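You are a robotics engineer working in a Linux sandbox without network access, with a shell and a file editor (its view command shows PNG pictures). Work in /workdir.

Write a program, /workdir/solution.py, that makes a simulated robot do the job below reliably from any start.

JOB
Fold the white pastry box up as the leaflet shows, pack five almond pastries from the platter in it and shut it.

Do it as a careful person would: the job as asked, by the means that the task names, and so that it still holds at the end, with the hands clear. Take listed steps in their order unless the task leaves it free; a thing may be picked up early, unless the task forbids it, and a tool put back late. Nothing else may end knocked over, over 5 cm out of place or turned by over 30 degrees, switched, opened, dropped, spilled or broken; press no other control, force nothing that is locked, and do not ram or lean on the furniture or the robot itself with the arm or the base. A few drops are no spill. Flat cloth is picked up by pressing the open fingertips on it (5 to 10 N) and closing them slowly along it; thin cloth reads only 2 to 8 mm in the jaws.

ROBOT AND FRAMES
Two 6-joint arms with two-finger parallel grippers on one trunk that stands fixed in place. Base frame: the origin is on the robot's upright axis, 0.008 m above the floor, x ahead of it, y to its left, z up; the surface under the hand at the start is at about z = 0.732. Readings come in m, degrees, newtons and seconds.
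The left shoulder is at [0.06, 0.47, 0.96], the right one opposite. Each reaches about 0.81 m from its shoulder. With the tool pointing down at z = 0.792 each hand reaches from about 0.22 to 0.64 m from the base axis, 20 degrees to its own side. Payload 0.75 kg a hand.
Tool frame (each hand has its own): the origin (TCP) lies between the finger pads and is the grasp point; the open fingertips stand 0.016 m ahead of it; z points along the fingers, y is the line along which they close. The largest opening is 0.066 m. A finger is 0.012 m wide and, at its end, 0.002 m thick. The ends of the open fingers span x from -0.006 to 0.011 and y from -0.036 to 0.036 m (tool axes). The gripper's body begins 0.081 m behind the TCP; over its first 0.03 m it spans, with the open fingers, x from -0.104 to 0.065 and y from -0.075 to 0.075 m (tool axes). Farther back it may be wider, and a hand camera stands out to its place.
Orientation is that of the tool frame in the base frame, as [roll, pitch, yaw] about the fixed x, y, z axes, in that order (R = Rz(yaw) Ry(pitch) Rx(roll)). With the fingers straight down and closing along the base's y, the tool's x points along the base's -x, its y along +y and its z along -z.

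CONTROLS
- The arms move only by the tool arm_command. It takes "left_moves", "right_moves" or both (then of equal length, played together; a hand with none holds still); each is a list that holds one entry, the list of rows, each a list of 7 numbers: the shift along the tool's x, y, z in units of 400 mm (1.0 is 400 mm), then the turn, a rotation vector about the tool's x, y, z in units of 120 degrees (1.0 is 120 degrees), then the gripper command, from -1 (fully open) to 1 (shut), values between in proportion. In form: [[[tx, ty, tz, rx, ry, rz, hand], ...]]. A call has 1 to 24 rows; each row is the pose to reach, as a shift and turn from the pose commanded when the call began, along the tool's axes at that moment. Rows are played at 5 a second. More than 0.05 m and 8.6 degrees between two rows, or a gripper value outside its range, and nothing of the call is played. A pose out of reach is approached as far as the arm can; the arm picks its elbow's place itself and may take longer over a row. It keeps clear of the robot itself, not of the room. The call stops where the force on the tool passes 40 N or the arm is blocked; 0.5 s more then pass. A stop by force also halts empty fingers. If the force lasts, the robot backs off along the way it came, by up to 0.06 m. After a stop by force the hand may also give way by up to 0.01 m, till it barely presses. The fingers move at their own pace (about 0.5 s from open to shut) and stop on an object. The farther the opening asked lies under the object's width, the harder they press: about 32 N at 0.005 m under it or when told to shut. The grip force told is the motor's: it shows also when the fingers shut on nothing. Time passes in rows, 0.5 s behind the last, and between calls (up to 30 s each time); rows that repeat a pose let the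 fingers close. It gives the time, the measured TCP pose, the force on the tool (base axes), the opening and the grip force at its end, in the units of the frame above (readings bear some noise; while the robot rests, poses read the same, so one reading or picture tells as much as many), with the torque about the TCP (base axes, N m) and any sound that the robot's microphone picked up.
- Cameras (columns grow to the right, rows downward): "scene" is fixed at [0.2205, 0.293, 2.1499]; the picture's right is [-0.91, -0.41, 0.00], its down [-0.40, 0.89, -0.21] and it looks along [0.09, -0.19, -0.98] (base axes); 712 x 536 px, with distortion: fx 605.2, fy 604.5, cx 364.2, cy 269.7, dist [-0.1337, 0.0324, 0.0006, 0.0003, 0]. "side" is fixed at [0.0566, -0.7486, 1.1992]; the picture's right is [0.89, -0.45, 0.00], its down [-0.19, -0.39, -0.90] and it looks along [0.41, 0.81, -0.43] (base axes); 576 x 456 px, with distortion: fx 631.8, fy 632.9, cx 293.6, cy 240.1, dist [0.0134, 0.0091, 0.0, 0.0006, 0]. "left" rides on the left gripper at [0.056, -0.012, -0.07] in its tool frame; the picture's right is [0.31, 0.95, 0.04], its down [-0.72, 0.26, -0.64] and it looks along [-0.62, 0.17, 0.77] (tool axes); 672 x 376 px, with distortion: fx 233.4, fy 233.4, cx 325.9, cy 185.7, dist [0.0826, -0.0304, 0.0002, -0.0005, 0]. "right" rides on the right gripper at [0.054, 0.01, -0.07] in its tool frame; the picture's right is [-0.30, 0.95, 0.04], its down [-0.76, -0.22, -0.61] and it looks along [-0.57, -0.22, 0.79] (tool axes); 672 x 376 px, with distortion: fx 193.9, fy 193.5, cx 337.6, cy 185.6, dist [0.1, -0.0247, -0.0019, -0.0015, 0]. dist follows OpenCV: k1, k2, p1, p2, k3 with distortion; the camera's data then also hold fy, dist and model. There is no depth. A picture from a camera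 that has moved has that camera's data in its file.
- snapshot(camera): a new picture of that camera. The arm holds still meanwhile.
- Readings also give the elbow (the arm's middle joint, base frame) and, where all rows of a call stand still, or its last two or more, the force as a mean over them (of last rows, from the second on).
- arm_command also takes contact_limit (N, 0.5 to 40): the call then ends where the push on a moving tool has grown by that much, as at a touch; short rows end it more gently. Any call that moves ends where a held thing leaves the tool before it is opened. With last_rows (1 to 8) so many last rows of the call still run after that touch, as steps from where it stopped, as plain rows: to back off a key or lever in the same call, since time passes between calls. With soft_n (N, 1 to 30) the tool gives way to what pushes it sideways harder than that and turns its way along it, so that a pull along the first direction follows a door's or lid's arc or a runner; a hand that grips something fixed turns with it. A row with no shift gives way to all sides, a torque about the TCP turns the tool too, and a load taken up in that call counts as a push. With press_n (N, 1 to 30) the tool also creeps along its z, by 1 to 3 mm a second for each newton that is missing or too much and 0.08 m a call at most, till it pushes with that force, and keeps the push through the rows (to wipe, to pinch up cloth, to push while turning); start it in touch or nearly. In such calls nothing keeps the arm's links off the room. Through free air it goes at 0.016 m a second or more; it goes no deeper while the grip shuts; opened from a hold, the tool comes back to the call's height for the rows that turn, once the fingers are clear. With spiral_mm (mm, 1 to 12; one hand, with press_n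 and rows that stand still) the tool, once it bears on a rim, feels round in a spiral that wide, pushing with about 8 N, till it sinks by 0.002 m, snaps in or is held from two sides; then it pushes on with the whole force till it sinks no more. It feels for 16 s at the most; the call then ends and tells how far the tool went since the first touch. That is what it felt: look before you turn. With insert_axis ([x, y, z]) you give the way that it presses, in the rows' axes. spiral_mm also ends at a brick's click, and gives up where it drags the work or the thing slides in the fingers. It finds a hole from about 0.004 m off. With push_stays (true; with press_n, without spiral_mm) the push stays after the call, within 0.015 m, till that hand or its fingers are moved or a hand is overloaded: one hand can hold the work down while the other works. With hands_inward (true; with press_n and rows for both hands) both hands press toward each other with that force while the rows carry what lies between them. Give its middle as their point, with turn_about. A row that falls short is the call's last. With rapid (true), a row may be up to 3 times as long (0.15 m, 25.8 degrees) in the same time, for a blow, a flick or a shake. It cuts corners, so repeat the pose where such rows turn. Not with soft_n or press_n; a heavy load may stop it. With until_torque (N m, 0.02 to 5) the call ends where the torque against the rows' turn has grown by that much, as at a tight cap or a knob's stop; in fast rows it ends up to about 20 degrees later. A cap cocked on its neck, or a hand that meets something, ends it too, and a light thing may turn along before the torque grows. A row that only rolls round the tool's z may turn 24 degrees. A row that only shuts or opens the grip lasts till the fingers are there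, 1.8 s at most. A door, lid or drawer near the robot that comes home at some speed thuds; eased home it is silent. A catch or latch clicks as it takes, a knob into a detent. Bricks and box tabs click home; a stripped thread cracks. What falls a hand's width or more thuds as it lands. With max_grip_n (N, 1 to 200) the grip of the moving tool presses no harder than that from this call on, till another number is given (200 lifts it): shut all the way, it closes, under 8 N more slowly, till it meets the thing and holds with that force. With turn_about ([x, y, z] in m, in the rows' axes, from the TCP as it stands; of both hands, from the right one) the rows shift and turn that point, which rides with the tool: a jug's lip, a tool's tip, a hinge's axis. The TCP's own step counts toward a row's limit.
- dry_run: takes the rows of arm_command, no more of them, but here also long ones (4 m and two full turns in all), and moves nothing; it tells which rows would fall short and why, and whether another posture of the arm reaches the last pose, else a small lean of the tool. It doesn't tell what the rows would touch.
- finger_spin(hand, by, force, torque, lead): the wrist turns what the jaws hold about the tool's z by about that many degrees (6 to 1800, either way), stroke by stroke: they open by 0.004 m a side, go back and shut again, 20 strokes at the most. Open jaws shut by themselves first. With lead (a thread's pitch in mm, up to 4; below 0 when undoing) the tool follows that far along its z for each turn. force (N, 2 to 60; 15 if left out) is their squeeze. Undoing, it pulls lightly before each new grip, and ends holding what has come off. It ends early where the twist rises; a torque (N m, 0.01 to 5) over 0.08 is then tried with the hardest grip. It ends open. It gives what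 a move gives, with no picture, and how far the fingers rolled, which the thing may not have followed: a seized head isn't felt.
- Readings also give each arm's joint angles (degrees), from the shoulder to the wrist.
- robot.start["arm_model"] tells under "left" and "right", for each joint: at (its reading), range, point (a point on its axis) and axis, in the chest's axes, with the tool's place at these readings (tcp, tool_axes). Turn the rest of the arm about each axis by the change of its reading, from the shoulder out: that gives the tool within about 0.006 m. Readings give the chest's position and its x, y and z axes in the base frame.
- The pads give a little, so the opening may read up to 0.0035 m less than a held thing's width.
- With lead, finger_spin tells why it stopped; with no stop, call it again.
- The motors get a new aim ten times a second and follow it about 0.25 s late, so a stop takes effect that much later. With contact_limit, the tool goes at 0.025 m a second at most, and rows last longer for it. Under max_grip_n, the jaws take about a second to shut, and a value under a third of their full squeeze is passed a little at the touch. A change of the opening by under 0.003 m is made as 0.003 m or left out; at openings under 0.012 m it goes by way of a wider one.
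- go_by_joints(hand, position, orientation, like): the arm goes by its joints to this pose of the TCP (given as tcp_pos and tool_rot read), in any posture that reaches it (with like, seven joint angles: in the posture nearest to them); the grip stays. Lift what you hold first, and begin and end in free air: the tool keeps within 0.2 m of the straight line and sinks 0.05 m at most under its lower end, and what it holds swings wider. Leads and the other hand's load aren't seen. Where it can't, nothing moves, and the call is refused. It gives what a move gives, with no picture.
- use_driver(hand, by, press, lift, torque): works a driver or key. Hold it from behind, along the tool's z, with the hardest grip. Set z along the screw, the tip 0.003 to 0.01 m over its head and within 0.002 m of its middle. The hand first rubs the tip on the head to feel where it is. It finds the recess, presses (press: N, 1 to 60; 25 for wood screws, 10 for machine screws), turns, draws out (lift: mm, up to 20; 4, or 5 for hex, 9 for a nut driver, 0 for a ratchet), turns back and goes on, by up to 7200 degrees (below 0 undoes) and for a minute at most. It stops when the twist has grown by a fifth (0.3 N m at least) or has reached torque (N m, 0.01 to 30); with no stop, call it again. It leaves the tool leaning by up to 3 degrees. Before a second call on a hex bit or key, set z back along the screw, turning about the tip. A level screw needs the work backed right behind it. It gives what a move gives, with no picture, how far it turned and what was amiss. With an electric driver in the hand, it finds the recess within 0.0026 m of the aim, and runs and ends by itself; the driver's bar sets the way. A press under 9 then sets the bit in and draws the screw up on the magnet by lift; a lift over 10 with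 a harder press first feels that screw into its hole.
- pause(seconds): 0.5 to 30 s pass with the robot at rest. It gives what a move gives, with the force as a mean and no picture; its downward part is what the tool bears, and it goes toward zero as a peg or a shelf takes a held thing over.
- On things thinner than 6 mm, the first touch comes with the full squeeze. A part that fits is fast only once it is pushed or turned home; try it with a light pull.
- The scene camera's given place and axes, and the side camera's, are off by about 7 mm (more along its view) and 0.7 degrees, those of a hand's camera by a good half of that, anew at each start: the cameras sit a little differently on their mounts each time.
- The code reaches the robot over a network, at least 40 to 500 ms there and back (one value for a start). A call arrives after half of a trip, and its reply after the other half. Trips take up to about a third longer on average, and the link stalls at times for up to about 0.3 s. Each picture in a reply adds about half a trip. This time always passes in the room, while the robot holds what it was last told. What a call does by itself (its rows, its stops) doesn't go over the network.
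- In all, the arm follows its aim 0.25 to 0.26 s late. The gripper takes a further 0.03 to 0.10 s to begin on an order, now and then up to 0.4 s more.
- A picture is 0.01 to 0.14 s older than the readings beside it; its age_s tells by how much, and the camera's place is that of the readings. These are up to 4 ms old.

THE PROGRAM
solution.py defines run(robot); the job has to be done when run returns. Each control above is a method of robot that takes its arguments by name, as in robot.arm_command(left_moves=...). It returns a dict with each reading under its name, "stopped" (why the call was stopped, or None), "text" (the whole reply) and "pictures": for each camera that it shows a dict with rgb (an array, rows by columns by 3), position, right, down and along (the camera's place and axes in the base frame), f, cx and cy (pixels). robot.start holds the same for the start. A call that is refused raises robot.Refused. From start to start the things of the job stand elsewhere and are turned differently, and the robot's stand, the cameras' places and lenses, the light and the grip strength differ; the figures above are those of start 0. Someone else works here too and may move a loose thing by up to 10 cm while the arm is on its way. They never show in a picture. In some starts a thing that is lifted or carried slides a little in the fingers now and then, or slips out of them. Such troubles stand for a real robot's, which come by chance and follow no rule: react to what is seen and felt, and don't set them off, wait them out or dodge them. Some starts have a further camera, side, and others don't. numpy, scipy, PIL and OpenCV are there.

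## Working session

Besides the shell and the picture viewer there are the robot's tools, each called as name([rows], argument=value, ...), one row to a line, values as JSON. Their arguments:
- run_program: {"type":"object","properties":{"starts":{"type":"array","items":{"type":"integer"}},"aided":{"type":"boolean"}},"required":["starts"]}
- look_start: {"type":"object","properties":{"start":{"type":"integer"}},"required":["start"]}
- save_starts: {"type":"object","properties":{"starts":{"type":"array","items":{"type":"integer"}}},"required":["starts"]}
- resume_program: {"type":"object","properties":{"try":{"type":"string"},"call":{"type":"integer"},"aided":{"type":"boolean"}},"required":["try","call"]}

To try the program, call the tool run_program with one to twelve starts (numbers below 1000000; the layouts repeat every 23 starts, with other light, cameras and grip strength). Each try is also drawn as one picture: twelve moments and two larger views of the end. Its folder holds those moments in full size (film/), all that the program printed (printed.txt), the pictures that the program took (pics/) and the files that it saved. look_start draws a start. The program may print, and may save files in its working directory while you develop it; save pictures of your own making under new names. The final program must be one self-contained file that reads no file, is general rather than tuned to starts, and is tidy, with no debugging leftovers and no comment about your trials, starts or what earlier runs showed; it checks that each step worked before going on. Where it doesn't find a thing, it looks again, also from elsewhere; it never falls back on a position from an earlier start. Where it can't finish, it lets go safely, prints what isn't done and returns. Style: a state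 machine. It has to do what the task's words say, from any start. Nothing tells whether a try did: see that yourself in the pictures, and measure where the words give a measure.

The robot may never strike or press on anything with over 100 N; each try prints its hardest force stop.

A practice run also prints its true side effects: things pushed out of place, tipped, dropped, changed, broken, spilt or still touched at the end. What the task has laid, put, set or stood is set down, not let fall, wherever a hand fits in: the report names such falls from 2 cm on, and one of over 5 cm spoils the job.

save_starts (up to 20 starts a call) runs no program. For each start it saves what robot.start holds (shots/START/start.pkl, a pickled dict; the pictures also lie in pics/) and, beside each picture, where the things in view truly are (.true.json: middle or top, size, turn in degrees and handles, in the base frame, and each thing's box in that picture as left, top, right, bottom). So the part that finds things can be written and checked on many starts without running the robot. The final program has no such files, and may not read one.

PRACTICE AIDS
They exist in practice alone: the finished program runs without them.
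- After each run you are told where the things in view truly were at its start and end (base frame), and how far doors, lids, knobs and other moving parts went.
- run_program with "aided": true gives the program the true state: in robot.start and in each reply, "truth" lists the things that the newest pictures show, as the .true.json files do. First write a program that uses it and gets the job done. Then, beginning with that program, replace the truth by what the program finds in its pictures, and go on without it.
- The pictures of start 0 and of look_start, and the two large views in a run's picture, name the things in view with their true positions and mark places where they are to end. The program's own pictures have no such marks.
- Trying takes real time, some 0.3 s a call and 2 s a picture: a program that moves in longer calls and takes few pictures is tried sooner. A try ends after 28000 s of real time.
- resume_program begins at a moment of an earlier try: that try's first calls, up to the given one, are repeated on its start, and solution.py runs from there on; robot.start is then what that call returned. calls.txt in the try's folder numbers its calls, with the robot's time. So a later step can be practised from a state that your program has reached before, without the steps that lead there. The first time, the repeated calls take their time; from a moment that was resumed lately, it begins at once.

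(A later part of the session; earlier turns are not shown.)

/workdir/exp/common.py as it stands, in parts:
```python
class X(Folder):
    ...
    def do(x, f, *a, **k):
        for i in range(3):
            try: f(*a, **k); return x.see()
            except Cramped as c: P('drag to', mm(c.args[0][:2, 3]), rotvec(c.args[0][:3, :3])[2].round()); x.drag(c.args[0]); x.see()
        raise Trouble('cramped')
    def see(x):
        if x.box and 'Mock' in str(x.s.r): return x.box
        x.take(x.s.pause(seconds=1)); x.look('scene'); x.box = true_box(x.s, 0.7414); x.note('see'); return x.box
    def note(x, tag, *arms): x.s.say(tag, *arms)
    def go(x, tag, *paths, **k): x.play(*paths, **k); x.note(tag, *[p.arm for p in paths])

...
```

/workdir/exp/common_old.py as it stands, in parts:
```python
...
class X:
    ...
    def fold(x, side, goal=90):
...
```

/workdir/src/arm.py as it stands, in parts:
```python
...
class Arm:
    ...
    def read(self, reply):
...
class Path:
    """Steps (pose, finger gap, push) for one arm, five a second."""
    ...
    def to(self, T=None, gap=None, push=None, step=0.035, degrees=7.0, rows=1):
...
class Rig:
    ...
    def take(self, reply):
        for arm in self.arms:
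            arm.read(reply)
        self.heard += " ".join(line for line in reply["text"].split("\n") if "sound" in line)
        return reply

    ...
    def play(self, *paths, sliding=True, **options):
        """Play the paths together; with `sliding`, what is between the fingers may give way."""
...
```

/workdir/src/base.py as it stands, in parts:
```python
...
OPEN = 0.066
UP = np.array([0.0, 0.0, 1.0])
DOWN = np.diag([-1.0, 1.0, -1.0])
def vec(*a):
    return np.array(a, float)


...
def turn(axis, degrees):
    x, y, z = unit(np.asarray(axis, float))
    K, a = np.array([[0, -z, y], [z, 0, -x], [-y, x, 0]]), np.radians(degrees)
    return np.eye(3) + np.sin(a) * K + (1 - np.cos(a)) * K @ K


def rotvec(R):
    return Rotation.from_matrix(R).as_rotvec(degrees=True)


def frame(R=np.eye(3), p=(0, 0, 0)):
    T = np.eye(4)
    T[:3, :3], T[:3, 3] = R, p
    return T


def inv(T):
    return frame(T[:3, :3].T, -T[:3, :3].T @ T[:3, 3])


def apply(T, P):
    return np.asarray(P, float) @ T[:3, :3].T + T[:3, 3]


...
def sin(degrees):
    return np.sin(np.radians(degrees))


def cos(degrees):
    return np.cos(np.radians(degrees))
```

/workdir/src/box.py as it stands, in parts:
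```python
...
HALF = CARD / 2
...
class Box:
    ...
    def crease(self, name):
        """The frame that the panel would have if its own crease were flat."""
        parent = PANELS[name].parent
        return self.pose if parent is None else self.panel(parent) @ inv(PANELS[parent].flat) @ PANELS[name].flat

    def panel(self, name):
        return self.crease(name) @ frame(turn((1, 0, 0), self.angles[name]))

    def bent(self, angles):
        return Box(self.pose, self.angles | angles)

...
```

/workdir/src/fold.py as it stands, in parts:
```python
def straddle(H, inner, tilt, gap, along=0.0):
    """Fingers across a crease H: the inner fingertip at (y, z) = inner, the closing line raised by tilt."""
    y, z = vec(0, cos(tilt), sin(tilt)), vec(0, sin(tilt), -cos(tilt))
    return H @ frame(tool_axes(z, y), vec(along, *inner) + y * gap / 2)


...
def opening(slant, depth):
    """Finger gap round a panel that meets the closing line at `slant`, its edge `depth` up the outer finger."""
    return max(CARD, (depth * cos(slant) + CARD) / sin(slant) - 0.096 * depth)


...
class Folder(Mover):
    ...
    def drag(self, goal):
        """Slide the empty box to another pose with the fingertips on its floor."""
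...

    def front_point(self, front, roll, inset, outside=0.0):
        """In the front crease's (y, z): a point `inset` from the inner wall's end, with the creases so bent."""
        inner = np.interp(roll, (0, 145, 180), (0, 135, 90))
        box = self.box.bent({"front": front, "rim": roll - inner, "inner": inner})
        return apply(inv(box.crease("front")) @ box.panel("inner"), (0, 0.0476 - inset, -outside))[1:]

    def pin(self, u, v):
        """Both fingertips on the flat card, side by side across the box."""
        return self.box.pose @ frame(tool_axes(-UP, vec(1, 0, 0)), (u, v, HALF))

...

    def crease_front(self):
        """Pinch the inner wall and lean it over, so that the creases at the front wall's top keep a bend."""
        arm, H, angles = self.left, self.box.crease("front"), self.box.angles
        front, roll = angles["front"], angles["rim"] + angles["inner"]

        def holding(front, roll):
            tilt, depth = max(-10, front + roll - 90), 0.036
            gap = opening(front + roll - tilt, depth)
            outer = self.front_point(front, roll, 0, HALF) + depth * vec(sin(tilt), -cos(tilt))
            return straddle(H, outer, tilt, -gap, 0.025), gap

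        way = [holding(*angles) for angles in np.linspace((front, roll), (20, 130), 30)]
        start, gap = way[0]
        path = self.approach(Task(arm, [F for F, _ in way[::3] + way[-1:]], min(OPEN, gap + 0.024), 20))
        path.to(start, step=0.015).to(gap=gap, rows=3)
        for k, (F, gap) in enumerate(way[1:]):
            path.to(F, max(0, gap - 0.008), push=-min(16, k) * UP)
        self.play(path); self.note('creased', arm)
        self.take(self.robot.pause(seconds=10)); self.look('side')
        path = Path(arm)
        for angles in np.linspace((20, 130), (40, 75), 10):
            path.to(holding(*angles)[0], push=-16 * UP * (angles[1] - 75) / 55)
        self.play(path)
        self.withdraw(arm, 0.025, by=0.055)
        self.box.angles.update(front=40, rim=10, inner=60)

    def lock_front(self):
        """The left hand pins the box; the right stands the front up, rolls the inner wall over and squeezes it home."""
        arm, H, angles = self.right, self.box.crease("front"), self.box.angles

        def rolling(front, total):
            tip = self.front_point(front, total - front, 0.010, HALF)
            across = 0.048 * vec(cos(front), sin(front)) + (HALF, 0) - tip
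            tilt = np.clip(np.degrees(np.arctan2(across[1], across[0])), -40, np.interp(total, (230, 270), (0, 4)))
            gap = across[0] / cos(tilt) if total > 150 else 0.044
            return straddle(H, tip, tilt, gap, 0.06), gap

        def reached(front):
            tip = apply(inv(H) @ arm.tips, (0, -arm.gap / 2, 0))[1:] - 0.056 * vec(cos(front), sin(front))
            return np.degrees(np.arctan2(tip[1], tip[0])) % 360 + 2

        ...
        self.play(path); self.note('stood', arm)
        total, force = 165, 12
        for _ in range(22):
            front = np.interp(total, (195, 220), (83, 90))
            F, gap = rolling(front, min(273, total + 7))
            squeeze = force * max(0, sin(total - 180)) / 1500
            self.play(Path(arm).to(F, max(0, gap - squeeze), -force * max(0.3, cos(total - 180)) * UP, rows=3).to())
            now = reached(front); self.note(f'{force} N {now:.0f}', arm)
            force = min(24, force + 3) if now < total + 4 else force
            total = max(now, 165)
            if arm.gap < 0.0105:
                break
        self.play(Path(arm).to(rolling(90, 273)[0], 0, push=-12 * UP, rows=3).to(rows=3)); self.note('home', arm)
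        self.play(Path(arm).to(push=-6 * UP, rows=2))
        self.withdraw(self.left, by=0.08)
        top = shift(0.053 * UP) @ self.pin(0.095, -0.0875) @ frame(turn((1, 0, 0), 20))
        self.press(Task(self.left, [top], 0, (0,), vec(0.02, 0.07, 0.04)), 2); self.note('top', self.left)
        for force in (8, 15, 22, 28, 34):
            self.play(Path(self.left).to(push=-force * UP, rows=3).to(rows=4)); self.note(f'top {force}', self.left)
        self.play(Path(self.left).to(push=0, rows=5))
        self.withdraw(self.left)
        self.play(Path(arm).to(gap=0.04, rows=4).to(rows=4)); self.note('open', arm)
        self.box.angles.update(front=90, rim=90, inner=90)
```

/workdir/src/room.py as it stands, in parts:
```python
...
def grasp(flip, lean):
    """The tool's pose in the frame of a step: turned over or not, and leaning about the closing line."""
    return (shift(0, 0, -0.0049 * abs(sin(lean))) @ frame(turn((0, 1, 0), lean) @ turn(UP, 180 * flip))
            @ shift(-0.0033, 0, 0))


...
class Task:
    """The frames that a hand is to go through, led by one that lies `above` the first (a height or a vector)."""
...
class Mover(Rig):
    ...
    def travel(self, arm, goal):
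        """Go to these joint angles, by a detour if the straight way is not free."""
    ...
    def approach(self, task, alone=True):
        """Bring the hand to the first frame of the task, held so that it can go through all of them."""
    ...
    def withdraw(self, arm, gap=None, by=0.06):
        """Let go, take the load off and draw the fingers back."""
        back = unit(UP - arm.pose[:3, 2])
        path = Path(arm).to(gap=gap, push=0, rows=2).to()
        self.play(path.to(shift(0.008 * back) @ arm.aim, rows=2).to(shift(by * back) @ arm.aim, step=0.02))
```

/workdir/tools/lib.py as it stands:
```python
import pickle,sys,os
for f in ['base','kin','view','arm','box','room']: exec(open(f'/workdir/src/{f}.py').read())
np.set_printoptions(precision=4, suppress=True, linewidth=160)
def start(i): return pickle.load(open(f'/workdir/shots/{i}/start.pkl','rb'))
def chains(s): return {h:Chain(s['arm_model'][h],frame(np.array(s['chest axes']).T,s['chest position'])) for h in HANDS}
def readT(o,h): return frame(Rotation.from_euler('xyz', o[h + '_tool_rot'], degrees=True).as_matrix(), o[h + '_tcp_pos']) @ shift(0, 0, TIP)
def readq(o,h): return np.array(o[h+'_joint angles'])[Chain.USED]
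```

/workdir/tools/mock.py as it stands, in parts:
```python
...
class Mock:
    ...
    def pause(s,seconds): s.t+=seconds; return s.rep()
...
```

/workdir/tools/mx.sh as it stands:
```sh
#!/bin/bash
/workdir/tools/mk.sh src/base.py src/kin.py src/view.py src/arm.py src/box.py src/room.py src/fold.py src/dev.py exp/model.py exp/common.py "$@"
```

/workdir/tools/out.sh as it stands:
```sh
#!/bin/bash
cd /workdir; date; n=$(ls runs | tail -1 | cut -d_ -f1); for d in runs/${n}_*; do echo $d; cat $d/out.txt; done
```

```bash
cd /workdir
python3 - <<'E'
s=open('src/fold.py').read()
a=s.index("    def front_point("); b=s.index("    def pin(")
s=s[:a]+'''    def front_point(self, front, rim, inner, inset=0.0):
        """In the front crease's (y, z): a point on the inner wall's outside, with the creases so bent."""
        box = self.box.bent({"front": front, "rim": rim, "inner": inner})
        return apply(inv(box.crease("front")) @ box.panel("inner"), (0, 0.0476 - inset, -HALF))[1:]

'''+s[b:]
a=s.index("    def crease_front("); b=s.index("    def lock_front(")
s=s[:a]+'''    def crease_front(self):
        """Pinch the inner wall and lean it over, so that both creases at the front wall's top keep a bend."""
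        arm, H, angles = self.left, self.box.crease("front"), self.box.angles

        def holding(bend, depth, thick=0.0):
            tilt = max(-10, sum(bend) - 79)
            gap = opening(min(90, sum(bend) - tilt), depth) + thick
            return straddle(H, self.front_point(*bend) + depth * vec(sin(tilt), -cos(tilt)), tilt, -gap, 0.025), gap

        rest, half, full, end = [angles[name] for name in ("front", "rim", "inner")], (35, 8, 47), (16, 76, 47), (36, 48, 27)
        start, gap = holding(rest, 0.036)
        frames = [start, holding(half, 0.036)[0], *(holding(bend, 0.052)[0] for bend in np.linspace(half, full, 5))]
        path = self.approach(Task(arm, frames, min(OPEN, gap + 0.024), 20)).to(start, step=0.015).to(gap=gap, rows=3)
        for k, bend in enumerate(np.linspace(rest, half, 14)):
            F, gap = holding(bend, 0.036)
            path.to(F, max(0, gap - 0.010), push=-k * UP)
        self.play(path.to(rows=5)); self.note('half', arm)
        path = Path(arm).to(push=0, rows=2).to(holding(half, 0.036, 0.004)[0], 0.016, rows=2)
        self.play(path.to(holding(half, 0.052, 0.004)[0], rows=4).to(push=-8 * UP, rows=2).to(holding(half, 0.052)[0], 0, rows=3).to()); self.note('deep', arm)
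        path = Path(arm)
        for bend in np.linspace(half, full, 16):
            path.to(holding(bend, 0.052)[0], push=-13 * UP)
        self.play(path); self.note('creased', arm)
        self.take(self.robot.pause(seconds=10))
        path = Path(arm)
        for k, bend in enumerate(np.linspace(full, end, 10)):
            path.to(holding(bend, 0.052)[0], push=(k - 9) * UP)
        self.play(path)
        self.withdraw(arm, 0.028, by=0.065)
        self.box.angles.update(front=36, rim=48, inner=27)

'''+s[b:]
s=s.replace("tip = self.front_point(front, total - front, 0.010, HALF)","rim = np.interp(total - front, (0, 100, 180), (0, 58, 88))\n            tip = self.front_point(front, rim, total - front - rim, 0.010)")
s=s.replace("- 0.056 * vec(cos(front), sin(front))","- 0.052 * vec(cos(front + 6), sin(front + 6))")
s=s.replace("gap, 0.06), gap","gap), gap")
a=s.index("        self.play(Path(arm).to(push=-6 * UP, rows=2))"); b=s.index("        self.play(Path(arm).to(gap=0.04, rows=4)")
s=s[:a]+s[b:]
s=s.replace("self.play(Path(arm).to(gap=0.04, rows=4)","self.play(Path(arm).to(gap=0.04, push=0, rows=4)")
open('src/fold.py','w').write(s)
E
cat > exp/e5.py <<'E'
def main(x):
    x.travel(x.R,x.R.angles(frame(DOWN,(.35,-.3,.92))))
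    x.do(x.crease_front)
    x.drag(frame(turn(UP,8),(.38,.08,.7414))); x.see()
    x.do(x.lock_front)
E
tools/mx.sh exp/e5.py; A='{"side":73,"ear":70,"front":48}' B=.417,.261 python3 tools/mock.py; cat /tmp/mock/out.txt | tail -3
```

```text
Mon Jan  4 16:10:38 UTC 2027
mock ok 29 calls 81 s
 28 12 N 261 r-19,-203,16 e1,2,2 F0,0,10 g8/10  
 29 home r-23,-215,1 e-4,-7,-12 F0,0,10 g0/10  
 30 open r-18,-209,14 e0,-1,2 F0,0,10 g40/10  
```

resume_program(try="032_start2", call=152, aided=true)

```text
start 2: the program ran to its end; ended at 496 s after 48 calls; force stops 0; side effects: pillow box is still touched; pillow box inner is still touched; picture: runs/043_start2/film.png
truly, at the start (base frame, m): white pastry box middle [0.411, 0.2, 0.741], turned 0.0 degrees; almond pastry middle [0.442, -0.242, 0.756], turned -24.0 degrees; white pastry box inside top [0.411, 0.201, 0.743], turned 0.0 degrees; almond pastry middle [0.414, -0.311, 0.756], turned 137.0 degrees; almond pastry middle [0.486, -0.195, 0.756], turned -28.0 degrees; almond pastry middle [0.548, -0.107, 0.756], turned -23.0 degrees; almond pastry middle [0.532, -0.158, 0.756], turned 157.0 degrees; white pastry box left front ear middle [0.274, 0.083, 0.741], turned to -0.0 degrees (shut 90.0, open 0.0); white pastry box front wall middle [0.41, 0.083, 0.741], turned to -0.0 degrees (shut 90.0, open 0.0); white pastry box wall top middle [0.41, 0.055, 0.741], turned to -0.0 degrees (shut 90.0, open 0.0); white pastry box left side middle [0.275, 0.201, 0.741], turned to 0.0 degrees (shut 90.0, open 0.0); white pastry box inner wall middle [0.41, 0.028, 0.741], turned to -0.0 degrees (shut 90.0, open 0.0); platter middle [0.49, -0.202, 0.745], turned 145.0 degrees; white pastry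 box left back ear middle [0.276, 0.316, 0.741], turned to 0.0 degrees (shut 90.0, open 0.0); white pastry box back wall middle [0.412, 0.316, 0.741], turned to -0.0 degrees (shut 90.0, open 0.0); white pastry box right front ear middle [0.546, 0.081, 0.741], turned to -0.0 degrees (shut 90.0, open 0.0)
truly, at the end (base frame, m): white pastry box middle [0.39, 0.107, 0.741], turned 1.0 degrees; almond pastry middle [0.442, -0.242, 0.756], turned -24.0 degrees; white pastry box inside top [0.39, 0.108, 0.743], turned 1.0 degrees; almond pastry middle [0.414, -0.311, 0.756], turned 137.0 degrees; almond pastry middle [0.486, -0.195, 0.756], turned -28.0 degrees; almond pastry middle [0.548, -0.107, 0.756], turned -23.0 degrees; almond pastry middle [0.532, -0.158, 0.756], turned 157.0 degrees; white pastry box front wall middle [0.392, 0.014, 0.766], turned to 88.3 degrees (shut 90.0, open 0.0); white pastry box inner wall middle [0.391, 0.029, 0.774], turned to 111.5 degrees (shut 90.0, open 0.0); white pastry box wall top middle [0.392, 0.016, 0.793], turned to 43.7 degrees (shut 90.0, open 0.0); white pastry box back wall middle [0.387, 0.223, 0.741], turned to 0.0 degrees (shut 90.0, open 0.0); white pastry box left front ear middle [0.309, 0.016, 0.767], turned to 89.5 degrees (shut 90.0, open 0.0); white pastry box right front ear middle [0.474, 0.02, 0.767], turned to 89.5 degrees (shut 90.0, open 0.0); white pastry box left back ear middle [0.301, 0.204, 0.766], turned to 67.2 degrees (shut 90.0, open 0.0); white pastry box right back ear middle [0.474, 0.207, 0.766], turned to 67.9 degrees (shut 90.0, open 0.0); white pastry box left side middle [0.278, 0.104, 0.766], turned to 88.7 degrees (shut 90.0, open 0.0)
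truly, parts that move: white pastry box left front ear turns from 90 (shut) to 0 (open) degrees: -0 at the start, -0 to 101.9 on the way, 89.5 at the end; white pastry box front wall turns from 90 (shut) to 0 (open) degrees: -0 at the start, -0 to 90.6 on the way, 88.3 at the end; white pastry box wall top turns from 90 (shut) to 0 (open) degrees: -0 at the start, -0 to 58.8 on the way, 43.7 at the end; white pastry box left side turns from 90 (shut) to 0 (open) degrees: 0 at the start, 0 to 89.7 on the way, 88.7 at the end; white pastry box inner wall turns from 90 (shut) to 0 (open) degrees: -0 at the start, -0 to 129 on the way, 111.5 at the end; white pastry box left back ear turns from 90 (shut) to 0 (open) degrees: 0 at the start, 0 to 67.5 on the way, 67.2 at the end; white pastry box back wall turns from 90 (shut) to 0 (open) degrees: -0 at the start, -0.1 to 0.1 on the way, 0 at the end; white pastry box right front ear turns from 90 (shut) to 0 (open) degrees: -0 at the start, -0 to 98.3 on the way, 89.5 at the end
```

```bash
cd /workdir && tools/out.sh
```

```text
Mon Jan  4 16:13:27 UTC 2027
runs/043_start2
  6 see B417,261,741 6/0 fw=48 lbe=68 lfe=76 ls=77 rfe=73 rs=73
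 10 half l-25,-139,33 e-5,3,-12 F10,-10,3 g3/8 B413,261,741 5/0 fw=28 iw=52 lfe=68 rfe=68 wt=13
 11 deep l-24,-141,29 e1,-1,0 F2,-2,7 g6/2 B416,257,741 6/0 iw=53 ls=73 wt=10
 12 creased l-24,-142,19 e-3,6,-5 F-2,4,18 g2/23 B413,261,741 6/0 fw=14 iw=98 lfe=78 rfe=78 wt=33
 17 see B415,256,741 6/0 fw=32 iw=58 lfe=68 rbe=68 rfe=68 wt=14
 23 see B390,111,741 1/0 
 28 stood r3,-77,61 e2,1,4 F-9,-13,6 g44/0 B390,110,741 1/0 fw=82 iw=65 lfe=98 ls=71 rfe=95 wt=16
 29 12 N 160 r2,-77,61 e2,0,6 F-4,-6,14 g46/3  fw=84 lfe=101 rfe=97
 30 15 N 162 r3,-76,59 e2,0,5 F-4,-7,16 g46/4  iw=68 ls=72
 31 18 N 164 r3,-77,58 e2,0,4 F-1,-1,17 g46/4  iw=70
 32 21 N 165 r3,-77,57 e2,0,3 F1,-1,19 g47/5  iw=72 ls=74 rs=75
 33 24 N 167 r2,-78,56 e2,-1,1 F0,-2,21 g47/6  fw=82 iw=75
 34 24 N 168 r2,-79,55 e2,-2,1 F-4,-8,22 g47/5  iw=77 ls=76 rs=77
 35 24 N 170 r2,-79,54 e2,-2,0 F-4,-7,20 g47/5  iw=79
 36 24 N 178 r2,-80,50 e2,-4,-3 F-3,-7,19 g47/5  fw=80 iw=86 ls=82 rfe=94 rs=81 wt=19
 37 24 N 207 r1,-84,37 e0,-8,-13 F-3,-8,16 g46/2  iw=107 lfe=89 ls=90 rfe=89 rs=90 wt=22
 38 24 N 252 r-9,-87,3 e-9,-11,-29 F-7,-14,6 g33/2  fw=90 iw=129 wt=33
 39 24 N 261 r-9,-81,3 e-11,-1,-11 F-16,-21,5 g18/22 B389,106,741 1/0 wt=36
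 40 24 N 261 r-9,-81,3 e-10,2,-10 F-13,-14,4 g18/22  
 41 24 N 263 r-9,-82,3 e-10,1,-10 F-12,-13,4 g17/18  wt=40
 42 24 N 265 r-9,-83,3 e-10,1,-9 F-2,4,5 g15/15  iw=126 wt=43
 43 24 N 269 r-8,-85,3 e-10,-1,-9 F4,14,2 g11/23  iw=125 wt=51
 44 24 N 272 r-9,-87,3 e-9,-1,-9 F1,7,2 g9/20 B390,107,741 1/0 iw=121 wt=58
 45 home r-9,-87,3 e-9,-1,-9 F7,18,7 g9/20  
 46 open r-6,-85,7 e-6,1,-5 F-1,2,-6 g41/1  fw=88 iw=112 wt=44
 48 see  
```

```bash
cd /workdir && python3 - <<'E'
s=open('src/fold.py').read()
s=s.replace("(35, 8, 47), (16, 76, 47), (36, 48, 27)","(28, 10, 45), (14, 78, 45), (32, 48, 27)")
s=s.replace("self.play(path.to(holding(half, 0.052, 0.004)[0], rows=4).to(push=-8 * UP, rows=2).to(holding(half, 0.052)[0], 0, rows=3).to())","self.play(path.to(holding(half, 0.058, 0.004)[0], rows=4).to(push=-8 * UP, rows=2).to(holding(half, 0.058)[0], 0, rows=3).to().to())")
s=s.replace("path.to(holding(bend, 0.052)[0], push=-13 * UP)","path.to(holding(bend, 0.056)[0], push=-13 * UP)")
s=s.replace("force = min(24, force + 3) if now < total + 4 else force","force = min(24, force + 3) if now < total + 4 else max(10, force - 7)")
open('src/fold.py','w').write(s)
E
tools/mx.sh exp/e5.py
```

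```text
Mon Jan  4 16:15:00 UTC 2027
```

resume_program(try="032_start2", call=152, aided=true)

```text
start 2: the program ran to its end; ended at 514 s after 54 calls; force stops 0; side effects: pillow box is still touched; pillow box inner is still touched; picture: runs/044_start2/film.png
truly, at the start (base frame, m): white pastry box middle [0.411, 0.2, 0.741], turned 0.0 degrees; almond pastry middle [0.442, -0.242, 0.756], turned -24.0 degrees; white pastry box inside top [0.411, 0.201, 0.743], turned 0.0 degrees; almond pastry middle [0.414, -0.311, 0.756], turned 137.0 degrees; almond pastry middle [0.486, -0.195, 0.756], turned -28.0 degrees; almond pastry middle [0.548, -0.107, 0.756], turned -23.0 degrees; almond pastry middle [0.532, -0.158, 0.756], turned 157.0 degrees; white pastry box left front ear middle [0.274, 0.083, 0.741], turned to -0.0 degrees (shut 90.0, open 0.0); white pastry box front wall middle [0.41, 0.083, 0.741], turned to -0.0 degrees (shut 90.0, open 0.0); white pastry box wall top middle [0.41, 0.055, 0.741], turned to -0.0 degrees (shut 90.0, open 0.0); white pastry box left side middle [0.275, 0.201, 0.741], turned to 0.0 degrees (shut 90.0, open 0.0); white pastry box inner wall middle [0.41, 0.028, 0.741], turned to -0.0 degrees (shut 90.0, open 0.0); platter middle [0.49, -0.202, 0.745], turned 145.0 degrees; white pastry box left back ear middle [0.276, 0.316, 0.741], turned to 0.0 degrees (shut 90.0, open 0.0); white pastry box back wall middle [0.412, 0.316, 0.741], turned to -0.0 degrees (shut 90.0, open 0.0); white pastry box right front ear middle [0.546, 0.081, 0.741], turned to -0.0 degrees (shut 90.0, open 0.0)
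truly, at the end (base frame, m): white pastry box middle [0.391, 0.102, 0.741], turned 2.0 degrees; almond pastry middle [0.442, -0.242, 0.756], turned -24.0 degrees; white pastry box inside top [0.391, 0.104, 0.743], turned 2.0 degrees; almond pastry middle [0.414, -0.311, 0.756], turned 137.0 degrees; almond pastry middle [0.486, -0.195, 0.756], turned -28.0 degrees; almond pastry middle [0.548, -0.107, 0.756], turned -23.0 degrees; almond pastry middle [0.532, -0.158, 0.756], turned 157.0 degrees; white pastry box inner wall middle [0.394, 0.029, 0.771], turned to 61.8 degrees (shut 90.0, open 0.0); white pastry box front wall middle [0.394, 0.01, 0.766], turned to 87.8 degrees (shut 90.0, open 0.0); white pastry box wall top middle [0.394, 0.012, 0.791], turned to 85.7 degrees (shut 90.0, open 0.0); white pastry box back wall middle [0.388, 0.218, 0.741], turned to -0.0 degrees (shut 90.0, open 0.0); white pastry box right front ear middle [0.477, 0.016, 0.766], turned to 89.4 degrees (shut 90.0, open 0.0); white pastry box left front ear middle [0.312, 0.011, 0.766], turned to 89.4 degrees (shut 90.0, open 0.0); white pastry box left back ear middle [0.302, 0.198, 0.766], turned to 67.2 degrees (shut 90.0, open 0.0); white pastry box right back ear middle [0.474, 0.204, 0.766], turned to 67.9 degrees (shut 90.0, open 0.0); white pastry box left side middle [0.279, 0.099, 0.766], turned to 89.1 degrees (shut 90.0, open 0.0)
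truly, parts that move: white pastry box left front ear turns from 90 (shut) to 0 (open) degrees: -0 at the start, -0 to 104.5 on the way, 89.4 at the end; white pastry box front wall turns from 90 (shut) to 0 (open) degrees: -0 at the start, -0 to 90.1 on the way, 87.8 at the end; white pastry box wall top turns from 90 (shut) to 0 (open) degrees: -0 at the start, -0 to 92.1 on the way, 85.7 at the end; white pastry box left side turns from 90 (shut) to 0 (open) degrees: 0 at the start, 0 to 91.4 on the way, 89.1 at the end; white pastry box inner wall turns from 90 (shut) to 0 (open) degrees: -0 at the start, -0 to 73.2 on the way, 61.8 at the end; white pastry box left back ear turns from 90 (shut) to 0 (open) degrees: 0 at the start, 0 to 67.5 on the way, 67.2 at the end; white pastry box back wall turns from 90 (shut) to 0 (open) degrees: -0 at the start, -0 to 0.2 on the way, -0 at the end; white pastry box right front ear turns from 90 (shut) to 0 (open) degrees: -0 at the start, -0 to 104.4 on the way, 89.4 at the end
```

```bash
cd /workdir && tools/out.sh
```

```text
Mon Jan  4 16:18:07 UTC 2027
runs/044_start2
  6 see B417,261,741 6/0 fw=48 lbe=68 lfe=76 ls=77 rfe=73 rs=73
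 10 half l-27,-135,29 e-3,4,-9 F10,-10,5 g6/4 B417,253,741 6/0 fw=33 iw=34 lfe=68 ls=74 rfe=68 wt=19
 11 deep l-26,-142,15 e-1,1,-1 F-6,5,8 g7/9 B418,256,742 6/0 fw=17 iw=45 ls=72 rs=72 wt=26
 12 creased l-26,-138,15 e-3,6,-5 F-4,4,20 g3/23 B416,255,741 6/0 fw=10 lfe=84 rfe=84 wt=92
 17 see B416,253,741 7/0 fw=26 iw=24 lfe=68 rbe=68 rfe=68 wt=52
 23 see B391,110,741 2/0 fw=24
 28 stood r2,-77,62 e2,1,5 F-8,-13,5 g44/0  fw=82 iw=26 lfe=100 rfe=100 rs=73 wt=50
 29 12 N 163 r2,-76,59 e2,1,5 F-5,-7,14 g46/3  iw=33 lfe=103 ls=75 rfe=103 rs=76
 30 15 N 165 r2,-76,58 e2,1,3 F4,5,15 g46/3  
 31 18 N 166 r1,-76,57 e2,1,2 F3,4,15 g46/4  iw=35 ls=77 wt=52
 32 21 N 167 r1,-78,56 e2,-1,2 F1,-2,19 g47/5  fw=80 iw=38 rs=78
 33 24 N 169 r1,-79,55 e2,-2,1 F-3,-6,20 g47/5  ls=78 wt=54
 34 24 N 171 r1,-79,54 e2,-2,1 F-4,-7,21 g47/5  iw=40 rs=80 wt=55
 35 24 N 192 r0,-84,43 e0,-7,-10 F-3,-8,18 g46/3  fw=72 iw=47 lfe=95 ls=91 rfe=94 rs=91 wt=70
 36 17 N 200 r0,-81,42 e0,-4,0 F-10,-16,18 g41/2  fw=76 iw=73 lfe=93 rfe=92 wt=51
 37 10 N 212 r0,-77,33 e0,-1,-3 F5,8,8 g38/1  fw=83 iw=71 lfe=89 rfe=89 wt=61
   ! 38 stopped in row 4 (right hand): the held thing left the tool; the commanded pose is now the measured one
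 38 10 N 227 r0,-77,25 e0,-1,-5 F0,2,2 g35/1  fw=86 iw=64 ls=89 rs=89 wt=77
 39 10 N 238 r0,-78,23 e0,-1,1 F-7,-12,2 g25/3  fw=90 wt=87
   ! 40 stopped in row 4 (right hand): the held thing left the tool; the commanded pose is now the measured one
 40 10 N 245 r0,-80,23 e1,-1,5 F1,2,0 g19/6  iw=69 wt=91
 41 10 N 245 r0,-81,23 e1,1,8 F-13,-23,3 g19/18 B391,110,742 2/0 
 42 13 N 246 r0,-81,23 e1,2,7 F9,13,9 g19/18 B392,110,741 2/0 iw=70
 43 16 N 246 r0,-81,23 e1,2,8 F-10,-18,3 g19/19  
 44 19 N 246 r0,-81,23 e1,2,8 F5,7,6 g19/18  
 45 22 N 246 r0,-81,23 e1,2,8 F4,5,8 g19/18  
 46 24 N 246 r0,-81,23 e1,2,7 F4,7,9 g18/18  
 47 24 N 247 r0,-81,23 e2,1,7 F5,6,9 g18/18  
 48 24 N 247 r0,-82,23 e2,2,7 F4,7,9 g18/17 B392,111,741 2/0 
 49 24 N 247 r0,-82,23 e2,2,7 F4,7,8 g18/18  
 50 24 N 247 r0,-82,23 e2,2,7 F4,6,10 g18/17  iw=72
 51 home r1,-82,23 e1,7,10 F7,15,10 g18/17 B391,110,741 2/0 
 52 open r-1,-79,18 e-1,2,6 F7,12,1 g40/0 B391,102,741 2/0 fw=88 iw=62 wt=86
 54 see  
```

```bash
cd /workdir
cat > exp/e6.py <<'E'
def main(x):
    R=x.R; H=x.box.crease('front')
    F0=straddle(H,(-0.004,0.007),0,0)
    R.grasp=min((grasp(f,l) for f in (0,1) for l in range(-30,31,10)), key=lambda G: np.linalg.norm(rotvec((inv(F0@G)@R.pose)[:3,:3])))
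    R.aim=R.tips
    def at(gap,z,tilt=0): return straddle(H,(0.002,z),tilt,-gap)
    x.go('pos',Path(R).to(at(.045,.03),.045,rows=3).to(at(.028,.018),.028,rows=4).to(at(.028,.009),rows=4).to())
    x.go('sq',Path(R).to(at(.02,.008),.008,rows=4).to(rows=3))
    x.go('sq',Path(R).to(at(.012,.007),0,rows=4).to(rows=5))
    x.go('sq',Path(R).to(rows=8))
    if R.gap>.012:
        x.go('lift',Path(R).to(at(R.gap,.006,-10),rows=4).to(rows=5))
        x.go('lift',Path(R).to(at(R.gap,.006,-20),rows=4).to(rows=5))
    x.go('seat',Path(R).to(at(R.gap,.007,5),push=-10*UP,rows=4).to(rows=5))
    x.go('open',Path(R).to(at(.03,.009),.03,push=0,rows=4).to(rows=5))
    x.see()
E
tools/mx.sh exp/e6.py
```

```text
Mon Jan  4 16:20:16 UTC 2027
```

resume_program(try="044_start2", call=204, aided=true)

```text
start 2: the program ran to its end; ended at 542 s after 17 calls; force stops 0; side effects: pillow box front is still touched; pillow box inner is still touched; picture: runs/045_start2/film.png
truly, at the start (base frame, m): white pastry box middle [0.411, 0.2, 0.741], turned 0.0 degrees; almond pastry middle [0.442, -0.242, 0.756], turned -24.0 degrees; white pastry box inside top [0.411, 0.201, 0.743], turned 0.0 degrees; almond pastry middle [0.414, -0.311, 0.756], turned 137.0 degrees; almond pastry middle [0.486, -0.195, 0.756], turned -28.0 degrees; almond pastry middle [0.548, -0.107, 0.756], turned -23.0 degrees; almond pastry middle [0.532, -0.158, 0.756], turned 157.0 degrees; white pastry box left front ear middle [0.274, 0.083, 0.741], turned to -0.0 degrees (shut 90.0, open 0.0); white pastry box front wall middle [0.41, 0.083, 0.741], turned to -0.0 degrees (shut 90.0, open 0.0); white pastry box wall top middle [0.41, 0.055, 0.741], turned to -0.0 degrees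 (shut 90.0, open 0.0); white pastry box left side middle [0.275, 0.201, 0.741], turned to 0.0 degrees (shut 90.0, open 0.0); white pastry box inner wall middle [0.41, 0.028, 0.741], turned to -0.0 degrees (shut 90.0, open 0.0); platter middle [0.49, -0.202, 0.745], turned 145.0 degrees; white pastry box left back ear middle [0.276, 0.316, 0.741], turned to 0.0 degrees (shut 90.0, open 0.0); white pastry box back wall middle [0.412, 0.316, 0.741], turned to -0.0 degrees (shut 90.0, open 0.0); white pastry box right front ear middle [0.546, 0.081, 0.741], turned to -0.0 degrees (shut 90.0, open 0.0)
truly, at the end (base frame, m): white pastry box middle [0.396, 0.099, 0.741], turned 1.0 degrees; almond pastry middle [0.442, -0.242, 0.756], turned -24.0 degrees; white pastry box inside top [0.396, 0.1, 0.743], turned 1.0 degrees; almond pastry middle [0.414, -0.311, 0.756], turned 137.0 degrees; almond pastry middle [0.486, -0.195, 0.756], turned -28.0 degrees; almond pastry middle [0.548, -0.107, 0.756], turned -23.0 degrees; almond pastry middle [0.532, -0.158, 0.756], turned 157.0 degrees; white pastry box inner wall middle [0.397, 0.014, 0.769], turned to 108.4 degrees (shut 90.0, open 0.0); white pastry box wall top middle [0.397, 0.01, 0.792], turned to 69.7 degrees (shut 90.0, open 0.0); white pastry box front wall middle [0.397, 0.007, 0.766], turned to 89.8 degrees (shut 90.0, open 0.0); white pastry box back wall middle [0.394, 0.215, 0.741], turned to -0.0 degrees (shut 90.0, open 0.0); white pastry box right front ear middle [0.48, 0.011, 0.767], turned to 89.6 degrees (shut 90.0, open 0.0); white pastry box left back ear middle [0.307, 0.196, 0.767], turned to 67.2 degrees (shut 90.0, open 0.0); white pastry box left front ear middle [0.314, 0.009, 0.767],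 turned to 89.6 degrees (shut 90.0, open 0.0); white pastry box right back ear middle [0.481, 0.198, 0.767], turned to 67.8 degrees (shut 90.0, open 0.0); white pastry box left side middle [0.283, 0.097, 0.766], turned to 88.3 degrees (shut 90.0, open 0.0)
truly, parts that move: white pastry box left front ear turns from 90 (shut) to 0 (open) degrees: -0 at the start, -0 to 104.5 on the way, 89.6 at the end; white pastry box front wall turns from 90 (shut) to 0 (open) degrees: -0 at the start, -0 to 90.5 on the way, 89.8 at the end; white pastry box wall top turns from 90 (shut) to 0 (open) degrees: -0 at the start, -0 to 92.1 on the way, 69.7 at the end; white pastry box left side turns from 90 (shut) to 0 (open) degrees: 0 at the start, 0 to 91.4 on the way, 88.3 at the end; white pastry box inner wall turns from 90 (shut) to 0 (open) degrees: -0 at the start, -0 to 109.9 on the way, 108.4 at the end; white pastry box left back ear turns from 90 (shut) to 0 (open) degrees: 0 at the start, 0 to 67.5 on the way, 67.2 at the end; white pastry box back wall turns from 90 (shut) to 0 (open) degrees: -0 at the start, -1.9 to 1.3 on the way, -0 at the end; white pastry box right front ear turns from 90 (shut) to 0 (open) degrees: -0 at the start, -0 to 104.4 on the way, 89.6 at the end
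```

```bash
cd /workdir && tools/out.sh
```

```text
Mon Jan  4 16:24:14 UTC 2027
runs/045_start2
  6 see B390,95,745 2/2 fw=87 iw=58 lbe=67 lfe=89 ls=89 rbe=68 rfe=89 rs=89 wt=80
   ! 7 stopped in row 10 (right hand): the held thing left the tool; the commanded pose is now the measured one
  8 pos r0,-76,16 e2,2,8 F-11,-16,2 g28/3 B392,95,742 2/0 iw=67 wt=86
  9 sq r-1,-81,19 e4,5,13 F13,20,-6 g17/17 B393,99,744 3/2 fw=89 iw=84 wt=82
 10 sq r-1,-82,19 e4,5,14 F2,5,-5 g17/16 B394,96,744 3/2 iw=86
 11 sq r-1,-82,19 e4,5,14 F3,5,-5 g17/15  wt=81
 12 lift r0,-84,13 e3,4,12 F8,11,-7 g13/22 B393,99,748 2/3 bw=-2 iw=100 wt=72
 13 lift r0,-84,13 e1,5,10 F10,16,-8 g15/24 B391,98,747 2/4 iw=104 wt=68
 14 seat r-1,-86,17 e3,2,10 F8,12,13 g9/21 B395,98,741 1/0 bw=0 fw=90 iw=110 wt=70
 15 open r-1,-76,23 e3,5,14 F13,20,-5 g30/0 B396,99,741 1/0 iw=108
 17 see  
```

```bash
cd /workdir && ls . src exp tools && wc -l src/*.py exp/*.py
```

```text
.:
__pycache__
exp
pics
runs
shots
solution.py
src
start0
tools

exp:
common.py
common_old.py
e1.py
e2.py
e3.py
e4.py
e5.py
e6.py
e7.py
model.py
old_front.txt
s1.py

src:
arm.py
base.py
box.py
dev.py
fold.py
kin.py
room.py
view.py

tools:
boxes.pkl
cal.py
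fing.py
fit0.py
lib.py
mk.sh
mock.py
mx.sh
out.sh
u.py
  181 src/arm.py
   72 src/base.py
   79 src/box.py
   55 src/dev.py
  276 src/fold.py
   73 src/kin.py
  175 src/room.py
   48 src/view.py
   29 exp/common.py
  116 exp/common_old.py
   16 exp/e1.py
   28 exp/e2.py
   28 exp/e3.py
   13 exp/e4.py
    5 exp/e5.py
   16 exp/e6.py
   24 exp/e7.py
    2 exp/model.py
   21 exp/s1.py
 1257 total
```

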